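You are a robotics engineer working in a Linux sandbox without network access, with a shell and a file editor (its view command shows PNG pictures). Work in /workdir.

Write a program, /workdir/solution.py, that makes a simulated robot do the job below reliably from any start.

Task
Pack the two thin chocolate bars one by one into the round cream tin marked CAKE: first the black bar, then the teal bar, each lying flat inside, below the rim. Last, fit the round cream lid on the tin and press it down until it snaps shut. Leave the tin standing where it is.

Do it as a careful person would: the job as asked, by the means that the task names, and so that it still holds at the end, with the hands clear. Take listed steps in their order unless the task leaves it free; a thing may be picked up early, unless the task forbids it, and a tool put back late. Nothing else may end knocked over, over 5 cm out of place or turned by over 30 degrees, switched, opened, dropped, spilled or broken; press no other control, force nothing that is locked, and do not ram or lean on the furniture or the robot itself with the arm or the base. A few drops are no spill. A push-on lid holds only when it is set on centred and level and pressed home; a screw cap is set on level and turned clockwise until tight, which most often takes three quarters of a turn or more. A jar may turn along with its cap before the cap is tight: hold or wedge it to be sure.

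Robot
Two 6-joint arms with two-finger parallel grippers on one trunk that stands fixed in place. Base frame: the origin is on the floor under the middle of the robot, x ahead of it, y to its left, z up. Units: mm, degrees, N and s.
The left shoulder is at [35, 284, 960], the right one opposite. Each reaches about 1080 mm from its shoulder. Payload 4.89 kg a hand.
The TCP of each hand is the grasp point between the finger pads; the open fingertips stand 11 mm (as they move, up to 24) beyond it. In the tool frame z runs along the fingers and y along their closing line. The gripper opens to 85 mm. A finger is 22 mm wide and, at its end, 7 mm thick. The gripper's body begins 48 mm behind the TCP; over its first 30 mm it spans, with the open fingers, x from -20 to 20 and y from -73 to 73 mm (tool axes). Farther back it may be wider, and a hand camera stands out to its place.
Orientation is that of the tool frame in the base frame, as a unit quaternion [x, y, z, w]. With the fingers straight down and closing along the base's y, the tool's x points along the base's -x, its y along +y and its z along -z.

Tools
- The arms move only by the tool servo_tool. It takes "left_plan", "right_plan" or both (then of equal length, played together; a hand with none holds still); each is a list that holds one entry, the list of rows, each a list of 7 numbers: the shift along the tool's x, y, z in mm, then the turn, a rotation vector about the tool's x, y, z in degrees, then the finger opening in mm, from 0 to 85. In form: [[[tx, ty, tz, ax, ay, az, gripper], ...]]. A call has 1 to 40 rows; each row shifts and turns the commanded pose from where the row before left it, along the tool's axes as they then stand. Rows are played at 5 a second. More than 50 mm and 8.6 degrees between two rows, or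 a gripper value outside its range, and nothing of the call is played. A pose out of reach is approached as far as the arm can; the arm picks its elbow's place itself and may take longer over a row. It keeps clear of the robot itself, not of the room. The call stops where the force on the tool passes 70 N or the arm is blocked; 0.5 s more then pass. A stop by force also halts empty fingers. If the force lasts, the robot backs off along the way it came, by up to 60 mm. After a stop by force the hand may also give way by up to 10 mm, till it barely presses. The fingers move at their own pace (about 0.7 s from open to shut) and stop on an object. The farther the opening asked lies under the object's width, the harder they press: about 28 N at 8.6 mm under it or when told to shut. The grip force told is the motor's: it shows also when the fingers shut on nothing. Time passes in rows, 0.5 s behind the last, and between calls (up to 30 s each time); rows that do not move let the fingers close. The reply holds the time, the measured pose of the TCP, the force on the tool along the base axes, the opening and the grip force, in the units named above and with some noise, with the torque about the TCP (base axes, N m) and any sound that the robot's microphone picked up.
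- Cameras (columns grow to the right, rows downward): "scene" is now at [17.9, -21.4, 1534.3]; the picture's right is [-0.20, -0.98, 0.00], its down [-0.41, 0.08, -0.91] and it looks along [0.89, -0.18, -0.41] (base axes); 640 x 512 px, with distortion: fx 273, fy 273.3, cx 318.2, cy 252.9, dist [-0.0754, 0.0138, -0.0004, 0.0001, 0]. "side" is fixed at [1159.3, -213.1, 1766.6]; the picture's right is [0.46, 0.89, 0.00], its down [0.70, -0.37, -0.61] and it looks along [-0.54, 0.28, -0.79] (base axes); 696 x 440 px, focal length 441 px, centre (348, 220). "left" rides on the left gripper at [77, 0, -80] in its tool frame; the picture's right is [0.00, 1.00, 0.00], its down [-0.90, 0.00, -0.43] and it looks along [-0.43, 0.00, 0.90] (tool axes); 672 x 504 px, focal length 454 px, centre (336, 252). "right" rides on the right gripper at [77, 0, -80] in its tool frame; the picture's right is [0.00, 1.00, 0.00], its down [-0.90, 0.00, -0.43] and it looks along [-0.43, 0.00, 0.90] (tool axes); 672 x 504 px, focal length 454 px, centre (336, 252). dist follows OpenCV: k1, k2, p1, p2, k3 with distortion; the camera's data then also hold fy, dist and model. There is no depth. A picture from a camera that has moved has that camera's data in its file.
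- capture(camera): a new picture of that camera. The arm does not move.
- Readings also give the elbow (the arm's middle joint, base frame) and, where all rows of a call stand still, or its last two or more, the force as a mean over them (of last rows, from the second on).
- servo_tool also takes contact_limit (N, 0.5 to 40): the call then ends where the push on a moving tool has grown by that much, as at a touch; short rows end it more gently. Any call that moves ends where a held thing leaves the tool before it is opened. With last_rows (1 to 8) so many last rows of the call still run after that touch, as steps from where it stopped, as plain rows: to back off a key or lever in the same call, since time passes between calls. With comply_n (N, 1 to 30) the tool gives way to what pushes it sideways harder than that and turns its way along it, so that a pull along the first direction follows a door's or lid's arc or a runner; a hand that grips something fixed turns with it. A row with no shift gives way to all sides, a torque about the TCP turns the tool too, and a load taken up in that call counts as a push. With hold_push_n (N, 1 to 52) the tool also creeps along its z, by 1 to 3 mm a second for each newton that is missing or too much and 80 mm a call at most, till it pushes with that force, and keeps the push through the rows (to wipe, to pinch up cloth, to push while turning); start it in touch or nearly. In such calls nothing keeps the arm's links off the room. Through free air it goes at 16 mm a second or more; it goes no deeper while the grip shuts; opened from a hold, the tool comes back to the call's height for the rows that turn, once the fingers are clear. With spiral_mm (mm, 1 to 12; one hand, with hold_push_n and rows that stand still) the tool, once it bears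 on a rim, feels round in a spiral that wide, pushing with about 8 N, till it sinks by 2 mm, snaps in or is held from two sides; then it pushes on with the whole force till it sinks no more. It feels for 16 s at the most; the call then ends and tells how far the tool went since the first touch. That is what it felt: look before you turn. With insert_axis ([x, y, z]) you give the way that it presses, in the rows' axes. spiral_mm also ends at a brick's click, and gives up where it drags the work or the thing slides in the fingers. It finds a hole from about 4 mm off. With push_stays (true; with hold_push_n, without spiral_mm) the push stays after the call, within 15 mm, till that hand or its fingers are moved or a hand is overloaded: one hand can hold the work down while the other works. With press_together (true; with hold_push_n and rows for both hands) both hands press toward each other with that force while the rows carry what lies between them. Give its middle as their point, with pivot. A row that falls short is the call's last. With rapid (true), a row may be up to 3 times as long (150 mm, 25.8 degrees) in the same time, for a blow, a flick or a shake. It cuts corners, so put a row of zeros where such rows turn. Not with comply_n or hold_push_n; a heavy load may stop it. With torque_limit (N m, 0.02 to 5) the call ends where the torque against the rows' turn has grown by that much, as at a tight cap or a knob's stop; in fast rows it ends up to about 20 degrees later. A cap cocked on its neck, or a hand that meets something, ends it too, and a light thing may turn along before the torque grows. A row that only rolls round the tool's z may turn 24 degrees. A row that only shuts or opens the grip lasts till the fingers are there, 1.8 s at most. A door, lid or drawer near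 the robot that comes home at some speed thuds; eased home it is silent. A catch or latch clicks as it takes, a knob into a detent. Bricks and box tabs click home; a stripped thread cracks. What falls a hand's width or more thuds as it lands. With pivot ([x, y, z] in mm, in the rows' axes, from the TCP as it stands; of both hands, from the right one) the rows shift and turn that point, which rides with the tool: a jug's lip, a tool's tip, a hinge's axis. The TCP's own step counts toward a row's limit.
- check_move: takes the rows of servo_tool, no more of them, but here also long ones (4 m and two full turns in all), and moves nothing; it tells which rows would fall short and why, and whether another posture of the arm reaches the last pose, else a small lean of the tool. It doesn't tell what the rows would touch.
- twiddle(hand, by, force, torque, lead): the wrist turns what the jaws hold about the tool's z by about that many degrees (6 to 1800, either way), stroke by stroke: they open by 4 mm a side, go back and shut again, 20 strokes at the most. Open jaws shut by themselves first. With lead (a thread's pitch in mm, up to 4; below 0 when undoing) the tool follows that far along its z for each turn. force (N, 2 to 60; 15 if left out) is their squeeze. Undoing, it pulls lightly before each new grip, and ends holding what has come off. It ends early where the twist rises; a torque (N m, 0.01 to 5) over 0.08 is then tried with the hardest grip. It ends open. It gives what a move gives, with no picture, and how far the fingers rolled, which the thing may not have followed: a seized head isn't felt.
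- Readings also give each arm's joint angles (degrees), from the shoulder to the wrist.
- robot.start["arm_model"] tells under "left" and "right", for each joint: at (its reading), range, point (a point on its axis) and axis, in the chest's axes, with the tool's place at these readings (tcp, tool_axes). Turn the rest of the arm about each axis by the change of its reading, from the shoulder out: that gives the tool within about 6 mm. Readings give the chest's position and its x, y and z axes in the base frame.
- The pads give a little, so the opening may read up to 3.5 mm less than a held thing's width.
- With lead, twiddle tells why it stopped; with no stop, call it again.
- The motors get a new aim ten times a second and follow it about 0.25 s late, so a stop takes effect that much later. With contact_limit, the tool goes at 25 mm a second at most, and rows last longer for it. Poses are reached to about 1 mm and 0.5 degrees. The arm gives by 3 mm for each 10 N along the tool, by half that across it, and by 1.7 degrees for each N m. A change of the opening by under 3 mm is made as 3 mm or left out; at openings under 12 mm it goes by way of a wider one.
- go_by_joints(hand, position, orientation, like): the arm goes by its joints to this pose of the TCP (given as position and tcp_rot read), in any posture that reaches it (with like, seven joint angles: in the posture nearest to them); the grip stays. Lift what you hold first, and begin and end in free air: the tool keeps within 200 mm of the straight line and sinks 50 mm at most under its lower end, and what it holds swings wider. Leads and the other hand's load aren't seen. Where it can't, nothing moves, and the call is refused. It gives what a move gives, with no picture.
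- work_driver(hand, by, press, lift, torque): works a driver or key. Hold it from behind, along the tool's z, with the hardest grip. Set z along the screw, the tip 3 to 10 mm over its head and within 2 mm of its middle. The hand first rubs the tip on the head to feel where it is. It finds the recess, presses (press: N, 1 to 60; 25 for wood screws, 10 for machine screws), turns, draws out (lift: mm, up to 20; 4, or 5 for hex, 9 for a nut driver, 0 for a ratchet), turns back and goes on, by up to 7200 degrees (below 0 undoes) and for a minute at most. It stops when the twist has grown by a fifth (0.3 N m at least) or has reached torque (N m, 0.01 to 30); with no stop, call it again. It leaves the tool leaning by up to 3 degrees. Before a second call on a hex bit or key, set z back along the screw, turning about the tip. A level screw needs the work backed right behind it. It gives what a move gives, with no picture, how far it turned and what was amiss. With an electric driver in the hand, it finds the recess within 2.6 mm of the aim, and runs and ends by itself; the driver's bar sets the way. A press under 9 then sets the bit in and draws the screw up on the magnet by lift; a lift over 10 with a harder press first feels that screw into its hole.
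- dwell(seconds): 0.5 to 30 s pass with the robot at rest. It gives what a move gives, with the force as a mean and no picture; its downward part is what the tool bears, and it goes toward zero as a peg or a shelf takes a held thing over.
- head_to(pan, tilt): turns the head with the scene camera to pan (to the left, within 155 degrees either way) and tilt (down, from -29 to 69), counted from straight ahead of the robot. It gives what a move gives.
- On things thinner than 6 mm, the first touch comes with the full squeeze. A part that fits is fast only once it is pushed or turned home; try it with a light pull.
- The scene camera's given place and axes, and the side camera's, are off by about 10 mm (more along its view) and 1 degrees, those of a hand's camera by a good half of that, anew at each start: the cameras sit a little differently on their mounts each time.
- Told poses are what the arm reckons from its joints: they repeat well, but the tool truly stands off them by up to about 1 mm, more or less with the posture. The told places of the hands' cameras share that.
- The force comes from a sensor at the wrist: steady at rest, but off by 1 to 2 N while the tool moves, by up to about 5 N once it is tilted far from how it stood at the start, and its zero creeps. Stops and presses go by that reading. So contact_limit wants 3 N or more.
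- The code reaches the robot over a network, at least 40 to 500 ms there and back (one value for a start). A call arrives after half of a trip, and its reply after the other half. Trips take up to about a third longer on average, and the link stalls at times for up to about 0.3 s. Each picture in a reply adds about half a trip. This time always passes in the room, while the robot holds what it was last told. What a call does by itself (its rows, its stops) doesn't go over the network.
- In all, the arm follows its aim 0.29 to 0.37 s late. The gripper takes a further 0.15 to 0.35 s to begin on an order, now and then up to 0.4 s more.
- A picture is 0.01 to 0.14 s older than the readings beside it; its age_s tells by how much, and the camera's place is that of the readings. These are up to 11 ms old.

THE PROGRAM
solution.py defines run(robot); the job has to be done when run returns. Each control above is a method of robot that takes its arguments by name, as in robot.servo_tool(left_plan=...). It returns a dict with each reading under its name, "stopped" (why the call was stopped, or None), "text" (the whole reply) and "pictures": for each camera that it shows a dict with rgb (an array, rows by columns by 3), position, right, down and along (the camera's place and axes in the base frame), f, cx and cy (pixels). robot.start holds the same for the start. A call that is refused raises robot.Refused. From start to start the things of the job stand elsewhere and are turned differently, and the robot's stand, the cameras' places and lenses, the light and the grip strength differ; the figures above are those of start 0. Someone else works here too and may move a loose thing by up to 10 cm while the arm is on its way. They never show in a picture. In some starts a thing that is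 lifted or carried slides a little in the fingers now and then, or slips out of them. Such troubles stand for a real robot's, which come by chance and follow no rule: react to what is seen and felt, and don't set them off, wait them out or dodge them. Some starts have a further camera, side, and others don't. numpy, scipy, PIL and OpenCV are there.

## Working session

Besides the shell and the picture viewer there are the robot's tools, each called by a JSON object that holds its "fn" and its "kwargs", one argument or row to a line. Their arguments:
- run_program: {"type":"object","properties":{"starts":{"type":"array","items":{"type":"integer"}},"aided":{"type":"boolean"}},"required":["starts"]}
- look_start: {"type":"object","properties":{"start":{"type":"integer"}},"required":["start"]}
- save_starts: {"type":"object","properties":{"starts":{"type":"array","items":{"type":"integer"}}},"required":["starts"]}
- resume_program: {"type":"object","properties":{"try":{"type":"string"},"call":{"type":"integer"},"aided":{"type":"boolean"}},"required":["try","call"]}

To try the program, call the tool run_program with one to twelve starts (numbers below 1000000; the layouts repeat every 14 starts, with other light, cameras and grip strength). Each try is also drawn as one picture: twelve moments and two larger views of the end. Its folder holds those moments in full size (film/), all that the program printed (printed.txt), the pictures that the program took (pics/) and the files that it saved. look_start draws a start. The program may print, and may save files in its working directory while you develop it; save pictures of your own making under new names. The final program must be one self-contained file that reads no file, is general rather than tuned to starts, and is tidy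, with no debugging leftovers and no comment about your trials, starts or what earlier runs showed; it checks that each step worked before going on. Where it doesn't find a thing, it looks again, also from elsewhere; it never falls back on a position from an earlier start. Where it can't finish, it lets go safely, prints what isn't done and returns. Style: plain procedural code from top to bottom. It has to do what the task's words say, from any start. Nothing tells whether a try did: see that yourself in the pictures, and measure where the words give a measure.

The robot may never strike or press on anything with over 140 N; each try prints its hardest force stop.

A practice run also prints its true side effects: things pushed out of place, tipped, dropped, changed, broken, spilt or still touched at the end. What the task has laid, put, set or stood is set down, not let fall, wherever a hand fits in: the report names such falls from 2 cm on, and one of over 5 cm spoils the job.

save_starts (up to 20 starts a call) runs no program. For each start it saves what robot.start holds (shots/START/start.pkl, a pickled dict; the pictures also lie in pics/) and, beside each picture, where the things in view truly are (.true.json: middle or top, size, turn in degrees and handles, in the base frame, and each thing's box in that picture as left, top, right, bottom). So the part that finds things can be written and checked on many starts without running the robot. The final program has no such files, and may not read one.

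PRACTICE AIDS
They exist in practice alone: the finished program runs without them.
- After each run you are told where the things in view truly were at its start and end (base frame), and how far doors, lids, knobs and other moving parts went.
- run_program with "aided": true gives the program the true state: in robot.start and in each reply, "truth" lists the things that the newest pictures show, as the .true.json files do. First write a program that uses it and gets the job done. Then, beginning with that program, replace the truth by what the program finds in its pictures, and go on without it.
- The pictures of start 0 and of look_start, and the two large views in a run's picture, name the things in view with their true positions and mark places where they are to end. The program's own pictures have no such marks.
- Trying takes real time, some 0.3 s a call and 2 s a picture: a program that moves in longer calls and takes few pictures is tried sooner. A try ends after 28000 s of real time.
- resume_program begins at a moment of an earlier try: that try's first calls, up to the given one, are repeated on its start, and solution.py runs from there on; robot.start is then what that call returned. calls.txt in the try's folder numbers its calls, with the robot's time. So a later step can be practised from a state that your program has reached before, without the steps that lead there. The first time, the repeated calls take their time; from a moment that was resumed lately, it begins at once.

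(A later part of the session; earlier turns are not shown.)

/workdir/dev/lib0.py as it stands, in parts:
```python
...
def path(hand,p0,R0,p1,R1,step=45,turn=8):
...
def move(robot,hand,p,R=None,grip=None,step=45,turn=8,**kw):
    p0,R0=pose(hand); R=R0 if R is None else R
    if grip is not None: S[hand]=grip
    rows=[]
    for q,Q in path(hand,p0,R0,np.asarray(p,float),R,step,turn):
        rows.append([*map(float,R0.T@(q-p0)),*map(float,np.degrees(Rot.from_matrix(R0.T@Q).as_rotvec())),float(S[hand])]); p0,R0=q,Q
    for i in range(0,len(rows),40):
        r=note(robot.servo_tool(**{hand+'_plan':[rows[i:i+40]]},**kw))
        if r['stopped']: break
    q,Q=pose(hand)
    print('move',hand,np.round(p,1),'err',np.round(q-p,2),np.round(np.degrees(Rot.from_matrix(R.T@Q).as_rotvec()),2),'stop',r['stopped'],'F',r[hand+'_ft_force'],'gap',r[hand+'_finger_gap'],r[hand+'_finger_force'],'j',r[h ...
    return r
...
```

```bash
cd /workdir/runs/003_start8; ls . pics film | head -120; grep -E "^(move|grip)" printed.txt | cut -c1-260
```

```text
.:
calls.txt
film
film.png
pics
printed.txt
snap_01_right_cal.pkl
snap_02_right_cal.pkl
snap_03_right_cal.pkl
snap_04_right_cal.pkl
snap_05_right_cal.pkl
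snap_06_right_above.pkl
snap_07_right_hover.pkl
snap_08_right_low.pkl
snap_09_right_gripped.pkl
snap_10_side_gripped.pkl
snap_11_right_lifted.pkl
snap_12_right_overtin.pkl
snap_13_right_intin.pkl
snap_14_side_down.pkl
snap_15_right_released.pkl
snap_16_right_after.pkl
snap_17_right_above.pkl
snap_18_right_hover.pkl
snap_19_right_low.pkl
snap_20_right_gripped.pkl
snap_21_side_gripped.pkl
snap_22_right_lifted.pkl
snap_23_right_overtin.pkl
snap_24_right_intin.pkl
snap_25_side_down.pkl
snap_26_right_released.pkl
snap_27_right_after.pkl
snap_28_left_cal.pkl
snap_29_left_cal.pkl
snap_30_left_cal.pkl
snap_31_left_cal.pkl
snap_32_left_cal.pkl
snap_33_left_tin.pkl
snap_34_left_lid.pkl
snap_35_left_lidhover.pkl
snap_36_left_lidlow.pkl
snap_37_left_lidgrip.pkl
snap_38_left_lidlift.pkl
snap_39_scene_lidlift.pkl
snap_40_left_lidover.pkl
snap_41_side_lidtouch.pkl
snap_42_side_pressed.pkl
snap_43_left_end.pkl
solution.py

film:
00_0s.png
01_12s.png
02_24s.png
03_37s.png
04_48s.png
05_61s.png
06_74s.png
07_86s.png
08_98s.png
09_105s.png
10_119s.png
11_125s.png

pics:
000_left.json
000_left.png
000_right.json
000_right.png
000_scene.json
000_scene.png
000_side.json
000_side.png
003_right.json
003_right.png
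006_right.json
006_right.png
008_right.json
008_right.png
010_right.json
010_right.png
013_right.json
013_right.png
015_right.json
015_right.png
017_right.json
017_right.png
020_right.json
020_right.png
023_right.json
023_right.png
024_side.json
024_side.png
026_right.json
026_right.png
028_right.json
028_right.png
030_right.json
030_right.png
035_side.json
035_side.png
037_right.json
037_right.png
040_right.json
040_right.png
042_right.json
042_right.png
045_right.json
045_right.png
048_right.json
048_right.png
051_right.json
051_right.png
052_side.json
052_side.png
054_right.json
054_right.png
057_right.json
057_right.png
move left [ 450  400 1220] err [-0.4 -0.1 -0.1] [ 0.11 -0.11 -0.11] stop None F [-0.1, -0.3, 0.1] gap 85.2 0.0 j [-17.2, -15.7, 0.0, 92.0, 76.4, 89.9, -17.1] [-17.2 567.8 -17.1] t 1.6 []
move right [ 620 -180 1170] err [ 0.  -0.7  0.6] [-0.22 -0.02 -0.13] stop None F [-0.4, -0.3, 0.0] gap 85.2 0.0 j [9.7, 20.6, 0.0, 59.4, 70.1, 88.2, 9.4] [  9.7 709.4   9.4] t 3.1 []
move right [ 720 -250 1130] err [ 0.2 -0.3 -0.2] [-0.34  0.27  0.12] stop None F [-0.4, 0.3, -0.1] gap 85.2 0.1 j [8.4, 27.8, 0.0, 57.6, 82.8, 105.1, -81.0] [  8.4 716.3 -81.1] t 6.5 []
move right [ 780 -150 1130] err [-0.2  0.3  0.6] [ 0.    0.11 -0.07] stop None F [-0.4, 0.7, -0.4] gap 85.2 0.0 j [17.7, 34.2, 0.0, 52.8, 97.1, 113.1, -114.4] [  17.7  732.1 -114.5] t 8.6 []
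move right [ 720 -120 1130] err [ 43.1 -22.2  -0.5] [  49.4     1.46 -146.52] stop None F [-0.9, -0.5, 0.3] gap 85.2 0.0 j [17.3, 57.2, 0.0, 4.8, 50.1, 108.7, -55.2] [ 17.3 816.6 -55.2] t 11.2 []
move right [ 780 -130 1130] err [-18.2 -12.3  -1.4] [-6.2420e+01 -1.4000e-01  1.4357e+02] stop None F [-0.5, -0.3, -0.1] gap 85.2 0.0 j [17.2, 57.8, 0.0, 3.6, 49.1, 108.5, -54.0] [ 17.2 816.7 -54.1] t 12.3 []
move right [ 730.  -95. 1020.] err [ 29.1 -47.3 106. ] [-56.63   1.13 141.67] stop None F [-0.7, -0.4, 0.3] gap 85.2 0.1 j [17.0, 58.4, 0.0, 2.4, 47.8, 107.7, -50.2] [ 17.  816.7 -50.2] t 13.6 []
move right [730. -95. 935.] err [ 27.2 -47.9 185.7] [-58.06   1.4  145.31] stop None F [-0.8, -0.3, 0.2] gap 85.2 0.0 j [16.8, 59.4, 0.0, 1.2, 46.5, 106.8, -46.4] [ 16.8 816.8 -46.4] t 14.7 []
move right [730. -95. 885.] err [ 25.1 -47.5 230.9] [-59.42   1.47 148.7 ] stop None F [-0.9, -0.6, 0.2] gap 85.2 0.1 j [16.6, 59.6, 0.0, 1.2, 45.9, 106.0, -43.0] [ 16.6 817.2 -42.9] t 15.9 []
move right [ 755.1 -142.5 1119.9] err [-0.3 -0.6 -5. ] [-59.35   1.43 150.87] stop None F [-1.0, -0.7, 0.4] gap 85.2 0.1 j [16.3, 58.1, 0.0, 4.3, 47.5, 105.2, -41.3] [ 16.3 816.4 -41.3] t 17.0 []
grip 60 60.0 0.0 [-0.7, -0.4, 0.2] None 19.2
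move right [ 730.  -95. 1010.] err [ 22.1 -48.1 101.9] [-60.87   1.63 154.68] stop None F [-0.5, -0.5, 0.3] gap 60.0 0.0 j [16.1, 59.7, 0.0, 1.1, 45.1, 104.2, -37.5] [ 16.1 816.9 -37.5] t 20.5 []
move right [ 820.  100. 1010.] err [ -67.9 -241.3  100.9] [-64.01   2.18 163.38] stop None F [-0.9, -0.7, 0.7] gap 60.0 0.1 j [16.1, 59.4, 0.0, 2.0, 45.6, 104.0, -36.1] [ 16.1 816.9 -36.2] t 21.8 []
move right [820. 100. 935.] err [ -68.4 -240.1  173.6] [-64.56   2.47 164.42] stop None F [-0.6, -0.8, 0.2] gap 60.0 0.1 j [16.1, 59.9, 0.0, 1.2, 45.0, 103.6, -34.9] [ 16.1 816.9 -34.9] t 22.9 []
move right [820. 100. 885.] err [-169.9 -235.2  124.7] [ 37.91  -0.31 -97.9 ] stop None F [0.1, -0.7, 1.2] gap 60.0 0.1 j [9.4, 30.5, 0.0, 68.5, 81.9, 78.0, 32.5] [  9.4 675.6  32.5] t 30.6 []
grip 85 85.2 0.1 [0.2, -0.5, 1.1] None 32.8
move right [ 820.  100. 1020.] err [ 0.  -0.3  1.1] [ 0.06 -0.08  0.12] stop None F [0.2, 1.0, -0.2] gap 85.2 0.1 j [23.4, 52.5, 0.0, 38.5, 110.7, 80.4, 155.3] [ 23.4 771.4 155.2] t 36.5 []
move right [ 746. -278. 1020.] err [-0.1 -0.6 -1.3] [-0.13 -0.31  0.14] stop None F [-0.3, -1.0, 1.1] gap 85.2 0.2 j [1.2, 43.6, 0.0, 44.5, 66.5, 91.7, -4.4] [  1.2 756.2  -4.3] t 41.1 []
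move right [ 746. -278.  935.] err [0.3 0.5 0.5] [-0.04  0.17  0.15] stop None F [-0.9, -1.2, 1.1] gap 85.2 0.1 j [1.3, 45.1, 0.0, 54.1, 77.0, 91.7, -4.1] [  1.3 727.5  -4.2] t 42.4 []
move right [ 746. -278.  885.] err [0.3 0.6 9.1] [ 0.17  0.06 -0.27] stop stopped in row 2 (right hand): the force on the tool changed by as much as was asked; the commanded pose now lies on the row's line, as far along as the tool got F [-1.1, -0.5, 2.5] gap 
move right [ 746.3 -277.4  898.1] err [-0.2  0.   0.3] [-0.03  0.06  0.15] stop None F [-0.3, -1.0, 0.6] gap 85.2 0.0 j [1.3, 46.2, 0.0, 57.7, 81.8, 91.7, -4.2] [  1.3 715.6  -4.2] t 46.3 []
grip 60 75.6 37.8 [-0.4, -0.9, 0.8] None 48.5
move right [ 746. -278. 1010.] err [-1.  -0.8 -0.9] [ 0.17 -0.05 -0.27] stop None F [-0.8, -1.1, -0.5] gap 75.6 37.6 j [1.3, 43.6, 0.0, 46.0, 67.8, 91.9, -4.6] [  1.3 752.5  -4.7] t 50.6 []
move right [ 820.  100. 1010.] err [ 2.2 -0.5  1.9] [-0.02  0.4   0.05] stop None F [0.4, 0.7, -0.9] gap 75.6 37.8 j [23.3, 52.6, 0.0, 39.9, 112.7, 80.2, 155.2] [ 23.3 768.1 155.1] t 56.0 []
move right [820. 100. 935.] err [-0.5  0.7 -0.4] [-0.1  -0.27  0.09] stop None F [0.6, 0.6, -0.7] gap 75.6 37.4 j [23.6, 54.6, 0.0, 47.2, 121.4, 80.6, 155.3] [ 23.6 748.4 155.3] t 60.9 []
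move right [820. 100. 885.] err [-0.1 -0.4 17.2] [-0.04 -0.12  0.1 ] stop stopped in row 9 (right hand): the force on the tool changed by as much as was asked; the commanded pose now lies on the row's line, as far along as the tool got F [0.8, 0.8, 1.2] gap 75
grip 85 84.8 0.1 [0.7, 0.9, 0.3] None 65.5
move right [ 820.  100. 1020.] err [ 0.3 -0.3  0. ] [-0.04 -0.12  0.1 ] stop None F [0.8, 0.6, 0.1] gap 84.8 0.0 j [23.5, 52.5, 0.0, 38.6, 110.9, 80.4, 155.2] [ 23.5 771.4 155.2] t 67.4 []
move right [ 500 -250 1200] err [ 0.6 -1.9 -3.1] [-0.46 -0.11 -0.34] stop None F [0.0, 0.1, 0.1] gap 84.8 0.1 j [4.1, -5.1, 0.0, 86.9, 82.1, 89.5, 3.9] [  4.1 593.5   3.8] t 71.8 []
move left [ 620  220 1170] err [-0.3 -0.3  0. ] [-0.23  0.1  -0.02] stop None F [-0.3, -0.6, 0.2] gap 85.2 0.0 j [6.3, 18.5, 0.0, 62.3, 70.8, 89.1, 6.2] [  6.3 699.6   6.2] t 73.7 []
move left [ 720  250 1130] err [0.1 0.2 0.5] [-0.26 -0.29  0.13] stop None F [-0.2, -0.2, -0.7] gap 85.2 0.1 j [8.3, 27.3, 0.0, 58.3, 83.6, 104.6, -81.6] [  8.3 713.5 -81.6] t 77.1 []
move left [ 780  220 1130] err [ 0.2  0.1 -0.7] [ 0.4 -0.1 -0.1] stop None F [0.3, -0.4, -0.8] gap 85.2 0.0 j [12.2, 29.7, 0.0, 60.4, 101.9, 112.1, -119.9] [  12.2  706.  -119.9] t 79.2 []
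move left [ 720  200 1130] err [-0.3 -0.3 -0.1] [ 0.05 -0.08  0.23] stop None F [-0.3, -0.1, 0.4] gap 85.2 0.1 j [2.1, 25.7, 0.0, 60.8, 84.5, 75.2, 81.7] [  2.1 705.3  81.6] t 85.6 []
move left [ 780  200 1130] err [0.5 0.9 0.7] [-0.09 -0.09 -0.09] stop None F [-0.5, 0.6, 0.0] gap 85.2 0.3 j [0.6, 23.6, 0.0, 70.6, 110.9, 71.3, 133.5] [6.000e-01 6.673e+02 1.334e+02] t 87.9 []
move left [ 820.  100. 1050.] err [ 0.3 -0.5  1.2] [ 0.23 -0.34 -0.  ] stop None F [0.2, 0.0, 0.5] gap 85.2 0.1 j [13.5, 50.0, 0.0, 31.3, 81.6, 89.9, 13.5] [ 13.5 786.2  13.5] t 92.3 []
move left [ 790.  340. 1050.] err [-0.1  0.  -0.4] [-0.23 -0.11 -0.  ] stop None F [-0.3, -0.3, 0.5] gap 40.4 0.0 j [-4.2, 32.8, 0.0, 61.0, 93.9, 90.2, -4.2] [ -4.2 704.4  -4.2] t 95.3 []
move left [790. 340. 950.] err [-0.8  0.3  0.4] [-0.11  0.23 -0.  ] stop None F [-0.3, -0.1, 0.0] gap 40.4 0.1 j [-4.2, 35.5, 0.0, 71.2, 106.5, 90.2, -4.2] [ -4.2 664.3  -4.2] t 97.8 []
move left [790. 340. 900.] err [-0.2  0.1 21.1] [ 0.34  0.23 -0.  ] stop stopped in row 9 (left hand): the force on the tool changed by as much as was asked; the commanded pose now lies on the row's line, as far along as the tool got F [-0.2, -0.5, 1.3] gap 40
move left [789.8 340.1 927.1] err [-0.3  0.5 -0.4] [-0.23 -0.23 -0.  ] stop None F [-0.3, -0.8, 0.3] gap 40.4 0.0 j [-4.2, 36.4, 0.0, 73.5, 110.2, 90.2, -4.2] [ -4.2 654.6  -4.2] t 101.2 []
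grip 0 21.2 38.4 [0.4, -0.3, 0.1] None 103.2
move left [ 790.  340. 1030.] err [ 0.4 -0.3  0.3] [-0.23  0.11 -0.  ] stop None F [-0.1, -0.6, -1.3] gap 21.2 37.8 j [-4.2, 33.3, 0.0, 63.0, 96.2, 90.2, -4.2] [ -4.2 697.   -4.2] t 105.1 []
move left [ 820.  100. 1030.] err [ 0.9 -0.6  0.9] [ 0.23  0.11 -0.  ] stop None F [0.2, -0.3, -1.2] gap 21.2 37.9 j [13.4, 49.8, 0.0, 34.6, 84.3, 89.8, 13.5] [ 13.4 780.3  13.4] t 108.3 []
move left [820. 100. 970.] err [ 0.   0.1 28.1] [ 0.11  0.11 -0.  ] stop stopped in row 11 (left hand): the force on the tool changed by as much as was asked; the commanded pose now lies on the row's line, as far along as the tool got F [-0.9, 0.0, -2.2] gap 2
grip 40 40.8 0.1 [0.1, -0.6, -0.2] None 123.7
move left [ 820.  100. 1080.] err [  0.2  -0.2 -25.3] [-0.11  0.34 -0.  ] stop None F [-0.3, -0.7, -0.7] gap 40.8 0.0 j [13.5, 50.9, 0.0, 29.0, 79.4, 90.0, 13.5] [ 13.5 791.   13.5] t 124.9 []
```

View /workdir/runs/003_start8/film.png

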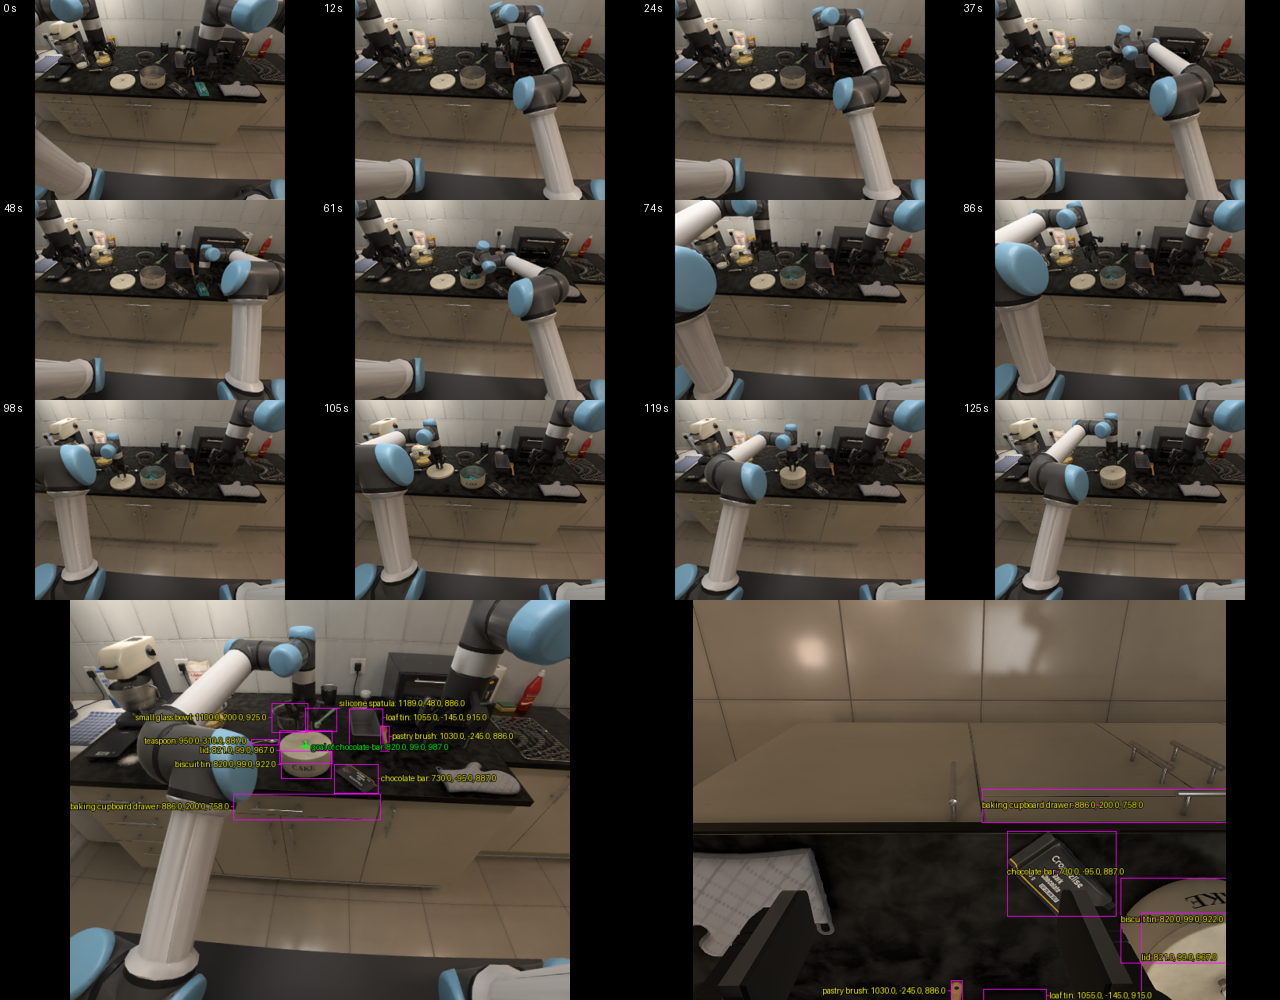

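```bash
cd /workdir/runs/003_start8; grep -vE "^(\[|right_|chest|head)" printed.txt | tail -95 | cut -c1-330; sed -n 8,50p printed.txt | cut -c1-300
cat > /workdir/dev/mont.py <<'E'
import sys,pickle,cv2,numpy as np,os
out=sys.argv[1]; cols=int(sys.argv[2]); ims=[]
for f in sys.argv[3:]:
    if f.endswith('pkl'):
        d=pickle.load(open(f,'rb')); im=list(d['pictures'].values())[0]['rgb'][:,:,::-1].copy()
    else: im=cv2.imread(f)
    c=np.zeros((512,696,3),np.uint8); im=im[:512,:696]; c[:im.shape[0],:im.shape[1]]=im
    cv2.putText(c,os.path.basename(f),(5,15),0,.5,(0,255,255),1); ims.append(c)
while len(ims)%cols: ims.append(ims[0]*0)
cv2.imwrite(out,np.vstack([np.hstack(ims[i:i+cols]) for i in range(0,len(ims),cols)]))
E
python3 /workdir/dev/mont.py /tmp/a.png 3 snap_01* snap_02* snap_03* snap_17* snap_18* snap_20* snap_23* snap_24* snap_27*
python3 /workdir/dev/mont.py /tmp/b.png 3 snap_28* snap_30* snap_31* snap_33* snap_34* snap_35* snap_37* snap_40* snap_41*
```

```text
left_tcp_rot: [-0.001, 1.0, 0.0, 0.0]
left_ft_force: [0.2, 0.0, -0.1]
left_moment: [-0.03, 0.02, 0.0]
left_finger_gap: 85.2
left_finger_force: 0.1
left_joint angles: [-17.0, -15.5, 0.0, 91.8, 76.3, 90.0, -17.0]
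left_elbow: [-47.0, 380.0, 1369.2]
right joints allow a turn about the tool's z of: [20.0, -330.0]
stopped in row 9 (right hand): the force on the tool changed by as much as was asked; the commanded pose now lies on the row's line, as far along as the tool got
grip 85 84.8 0.1 [0.7, 0.9, 0.3] None 65.5
move right [ 820.  100. 1020.] err [ 0.3 -0.3  0. ] [-0.04 -0.12  0.1 ] stop None F [0.8, 0.6, 0.1] gap 84.8 0.0 j [23.5, 52.5, 0.0, 38.6, 110.9, 80.4, 155.2] [ 23.5 771.4 155.2] t 67.4 []
move right [ 500 -250 1200] err [ 0.6 -1.9 -3.1] [-0.46 -0.11 -0.34] stop None F [0.0, 0.1, 0.1] gap 84.8 0.1 j [4.1, -5.1, 0.0, 86.9, 82.1, 89.5, 3.9] [  4.1 593.5   3.8] t 71.8 []
move left [ 620  220 1170] err [-0.3 -0.3  0. ] [-0.23  0.1  -0.02] stop None F [-0.3, -0.6, 0.2] gap 85.2 0.0 j [6.3, 18.5, 0.0, 62.3, 70.8, 89.1, 6.2] [  6.3 699.6   6.2] t 73.7 []
move left [ 720  250 1130] err [0.1 0.2 0.5] [-0.26 -0.29  0.13] stop None F [-0.2, -0.2, -0.7] gap 85.2 0.1 j [8.3, 27.3, 0.0, 58.3, 83.6, 104.6, -81.6] [  8.3 713.5 -81.6] t 77.1 []
move left [ 780  220 1130] err [ 0.2  0.1 -0.7] [ 0.4 -0.1 -0.1] stop None F [0.3, -0.4, -0.8] gap 85.2 0.0 j [12.2, 29.7, 0.0, 60.4, 101.9, 112.1, -119.9] [  12.2  706.  -119.9] t 79.2 []
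move left [ 720  200 1130] err [-0.3 -0.3 -0.1] [ 0.05 -0.08  0.23] stop None F [-0.3, -0.1, 0.4] gap 85.2 0.1 j [2.1, 25.7, 0.0, 60.8, 84.5, 75.2, 81.7] [  2.1 705.3  81.6] t 85.6 []
move left [ 780  200 1130] err [0.5 0.9 0.7] [-0.09 -0.09 -0.09] stop None F [-0.5, 0.6, 0.0] gap 85.2 0.3 j [0.6, 23.6, 0.0, 70.6, 110.9, 71.3, 133.5] [6.000e-01 6.673e+02 1.334e+02] t 87.9 []
move left [ 820.  100. 1050.] err [ 0.3 -0.5  1.2] [ 0.23 -0.34 -0.  ] stop None F [0.2, 0.0, 0.5] gap 85.2 0.1 j [13.5, 50.0, 0.0, 31.3, 81.6, 89.9, 13.5] [ 13.5 786.2  13.5] t 92.3 []
move left [ 790.  340. 1050.] err [-0.1  0.  -0.4] [-0.23 -0.11 -0.  ] stop None F [-0.3, -0.3, 0.5] gap 40.4 0.0 j [-4.2, 32.8, 0.0, 61.0, 93.9, 90.2, -4.2] [ -4.2 704.4  -4.2] t 95.3 []
move left [790. 340. 950.] err [-0.8  0.3  0.4] [-0.11  0.23 -0.  ] stop None F [-0.3, -0.1, 0.0] gap 40.4 0.1 j [-4.2, 35.5, 0.0, 71.2, 106.5, 90.2, -4.2] [ -4.2 664.3  -4.2] t 97.8 []
move left [790. 340. 900.] err [-0.2  0.1 21.1] [ 0.34  0.23 -0.  ] stop stopped in row 9 (left hand): the force on the tool changed by as much as was asked; the commanded pose now lies on the row's line, as far along as the tool got F [-0.2, -0.5, 1.3] gap 40.4 0.0 j [-4.4, 36.9, 0.0, 73.5, 110.1, 89.7, -4.4] [ -4.4 655.1  -4.4
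time_s: 100.3
left_position: [789.8, 340.1, 921.1]
left_tcp_rot: [0.0, 1.0, -0.003, -0.002]
left_ft_force: [-0.2, -0.5, 1.3]
left_moment: [0.05, -0.01, 0.01]
left_finger_gap: 40.4
left_finger_force: 0.0
left_joint angles: [-4.4, 36.9, 0.0, 73.5, 110.1, 89.7, -4.4]
left_elbow: [315.0, 432.0, 1300.1]
left joints allow a turn about the tool's z of: [170.0, -180.0]
stopped in row 9 (left hand): the force on the tool changed by as much as was asked; the commanded pose now lies on the row's line, as far along as the tool got
move left [789.8 340.1 927.1] err [-0.3  0.5 -0.4] [-0.23 -0.23 -0.  ] stop None F [-0.3, -0.8, 0.3] gap 40.4 0.0 j [-4.2, 36.4, 0.0, 73.5, 110.2, 90.2, -4.2] [ -4.2 654.6  -4.2] t 101.2 []
grip 0 21.2 38.4 [0.4, -0.3, 0.1] None 103.2
move left [ 790.  340. 1030.] err [ 0.4 -0.3  0.3] [-0.23  0.11 -0.  ] stop None F [-0.1, -0.6, -1.3] gap 21.2 37.8 j [-4.2, 33.3, 0.0, 63.0, 96.2, 90.2, -4.2] [ -4.2 697.   -4.2] t 105.1 []
move left [ 820.  100. 1030.] err [ 0.9 -0.6  0.9] [ 0.23  0.11 -0.  ] stop None F [0.2, -0.3, -1.2] gap 21.2 37.9 j [13.4, 49.8, 0.0, 34.6, 84.3, 89.8, 13.5] [ 13.4 780.3  13.4] t 108.3 []
move left [820. 100. 970.] err [ 0.   0.1 28.1] [ 0.11  0.11 -0.  ] stop stopped in row 11 (left hand): the force on the tool changed by as much as was asked; the commanded pose now lies on the row's line, as far along as the tool got F [-0.9, 0.0, -2.2] gap 21.2 37.5 j [13.4, 49.2, 0.0, 40.4, 89.6, 89.9, 13.4] [ 13.4 766.9  13.
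time_s: 111.3
left_position: [820.0, 100.1, 998.1]
left_tcp_rot: [0.0, 1.0, -0.001, -0.001]
left_ft_force: [-0.9, 0.0, -2.2]
left_moment: [0.11, 0.0, 0.02]
left_finger_gap: 21.2
left_finger_force: 37.5
left_joint angles: [13.4, 49.2, 0.0, 40.4, 89.6, 89.9, 13.4]
left_elbow: [371.0, 338.0, 1238.1]
left joints allow a turn about the tool's z of: [180.0, -160.0]
heard: snap
stopped in row 11 (left hand): the force on the tool changed by as much as was asked; the commanded pose now lies on the row's line, as far along as the tool got
10 time_s: 113.8
left_position: [820.0, 100.0, 998.1]
left_tcp_rot: [0.0, 1.0, -0.002, 0.002]
left_ft_force: [-0.7, 0.3, 8.6]
left_mean force: [-0.66, -0.07, 8.3]
left_moment: [0.09, -0.01, 0.02]
left_finger_gap: 21.2
left_finger_force: 37.7
left_joint angles: [13.4, 49.1, 0.0, 40.8, 90.0, 89.9, 13.5]
left_elbow: [371.0, 339.0, 1238.9]
left joints allow a turn about the tool's z of: [180.0, -160.0]
20 time_s: 116.2
left_position: [819.9, 100.0, 998.1]
left_tcp_rot: [0.0, 1.0, -0.002, 0.004]
left_ft_force: [-1.7, 0.1, 19.0]
left_mean force: [-1.27, 0.23, 17.66]
left_moment: [0.18, 0.04, 0.02]
left_finger_gap: 21.2
left_finger_force: 38.1
left_joint angles: [13.4, 48.9, 0.0, 41.1, 90.4, 89.9, 13.5]
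left_elbow: [370.0, 338.9, 1238.9]
left joints allow a turn about the tool's z of: [180.0, -160.0]
30 time_s: 118.5
left_position: [819.9, 100.0, 998.0]
left_tcp_rot: [0.0, 1.0, -0.003, 0.005]
left_ft_force: [-3.4, 1.3, 29.2]
left_mean force: [-3.23, 1.14, 27.32]
left_moment: [0.09, 0.11, 0.01]
left_finger_gap: 21.2
left_finger_force: 37.9
left_joint angles: [13.4, 48.7, 0.0, 41.6, 91.0, 89.8, 13.4]
left_elbow: [369.2, 339.0, 1240.1]
left joints allow a turn about the tool's z of: [180.0, -160.0]
45 time_s: 120.9
left_position: [820.4, 100.1, 993.9]
left_tcp_rot: [0.0, 1.0, -0.003, 0.007]
left_ft_force: [-4.4, 1.6, 44.9]
left_mean force: [-4.01, 1.58, 39.92]
left_moment: [0.13, 0.16, 0.0]
left_finger_gap: 21.2
left_finger_force: 37.5
left_joint angles: [13.4, 48.7, 0.0, 42.3, 91.8, 89.8, 13.4]
left_elbow: [369.2, 339.0, 1240.1]
left joints allow a turn about the tool's z of: [180.0, -160.0]
grip 40 40.8 0.1 [0.1, -0.6, -0.2] None 123.7
move left [ 820.  100. 1080.] err [  0.2  -0.2 -25.3] [-0.11  0.34 -0.  ] stop None F [-0.3, -0.7, -0.7] gap 40.8 0.0 j [13.5, 50.9, 0.0, 29.0, 79.4, 90.0, 13.5] [ 13.5 791.   13.5] t 124.9 []
taken
dict_keys(['stopped', 'text', 'taken', 'truth', 'pictures'])
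move right [ 730.  -95. 1020.] err [ 29.1 -47.3 106. ] [-56.63   1.13 141.67] stop None F [-0.7, -0.4, 0.3] gap 85.2 0.1 j [17.0, 58.4, 0.0, 2.4, 47.8, 107.7, -50.2] [ 17.  816.7 -50.2] t 13.6 []
move right [730. -95. 935.] err [ 27.2 -47.9 185.7] [-58.06   1.4  145.31] stop None F [-0.8, -0.3, 0.2] gap 85.2 0.0 j [16.8, 59.4, 0.0, 1.2, 46.5, 106.8, -46.4] [ 16.8 816.8 -46.4] t 14.7 []
move right [730. -95. 885.] err [ 25.1 -47.5 230.9] [-59.42   1.47 148.7 ] stop None F [-0.9, -0.6, 0.2] gap 85.2 0.1 j [16.6, 59.6, 0.0, 1.2, 45.9, 106.0, -43.0] [ 16.6 817.2 -42.9] t 15.9 []
time_s: 15.9
left_position: [450.0, 399.4, 1220.2]
left_tcp_rot: [-0.001, 1.0, 0.0, 0.0]
left_ft_force: [0.3, -0.3, -0.3]
left_moment: [0.01, 0.05, 0.02]
left_finger_gap: 85.2
left_finger_force: 0.0
left_joint angles: [-17.0, -15.5, 0.0, 91.8, 76.3, 90.0, -17.0]
left_elbow: [-47.0, 380.0, 1369.2]
right_position: [755.1, -142.5, 1115.9]
right_tcp_rot: [-0.503, 0.843, -0.105, -0.157]
right_ft_force: [-0.9, -0.6, 0.2]
right_moment: [0.11, -0.1, 0.05]
right_finger_gap: 85.2
right_finger_force: 0.1
right_joint angles: [16.6, 59.6, 0.0, 1.2, 45.9, 106.0, -43.0]
right_elbow: [408.8, -309.0, 1174.7]
right hand out of reach, approached as far as the arm can: row 1 (row 1: joint 3 at its end (1 is at the shoulder); short by 4.0 mm and 4.0 degrees)
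right joints allow a turn about the tool's z of: [210.0, -130.0]
chest position: [-0.1, 0.0, 960.1]
chest axes: [[1.0, 0.0, 0.0], [0.0, 1.0, 0.0], [0.0, 0.0, 1.0]]
head pan, tilt: [3.0, 43.9]
move right [ 755.1 -142.5 1119.9] err [-0.3 -0.6 -5. ] [-59.35   1.43 150.87] stop None F [-1.0, -0.7, 0.4] gap 85.2 0.1 j [16.3, 58.1, 0.0, 4.3, 47.5, 105.2, -41.3] [ 16.3 816.4 -41.3] t 17.0 []
grip 60 60.0 0.0 [-0.7, -0.4, 0.2] None 19.2
move right [ 730.  -95. 1010.] err [ 22.1 -48.1 101.9] [-60.87   1.63 154.68] stop None F [-0.5, -0.5, 0.3] gap 60.0 0.0 j [16.1, 59.7, 0.0, 1.1, 45.1, 104.2, -37.5] [ 16.1 816.9 -37.5] t 20.5 []
move right [ 820.  100. 1010.] err [ -67.9 -241.3  100.9] [-64.01   2.18 163.38] stop None F [-0.9, -0.7, 0.7] gap 60.0 0.1 j [16.1, 59.4, 0.0, 2.0, 45.6, 104.0, -36.1] [ 16.1 816.9 -36.2] t 21.8 []
move right [820. 100. 935.] err [ -68.4 -240.1  173.6] [-64.56   2.47 164.42] stop None F [-0.6, -0.8, 0.2] gap 60.0 0.1 j [16.1, 59.9, 0.0, 1.2, 45.0, 103.6, -34.9] [ 16.1 816.9 -34.9] t 22.9 []
move right [820. 100. 885.] err [-169.9 -235.2  124.7] [ 37.91  -0.31 -97.9 ] stop None F [0.1, -0.7, 1.2] gap 60.0 0.1 j [9.4, 30.5, 0.0, 68.5, 81.9, 78.0, 32.5] [  9.4 675.6  32.5] t 30.6 []
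time_s: 30.6
left_position: [450.0, 399.5, 1220.2]
left_tcp_rot: [-0.001, 1.0, 0.0, -0.001]
left_ft_force: [0.0, -0.3, 0.2]
left_moment: [0.02, 0.0, 0.0]
left_finger_gap: 85.2
left_finger_force: 0.1
left_joint angles: [-17.0, -15.5, 0.0, 91.8, 76.3, 90.0, -17.0]
left_elbow: [-47.0, 380.0, 1369.2]
right_position: [650.1, -135.2, 1009.7]
```

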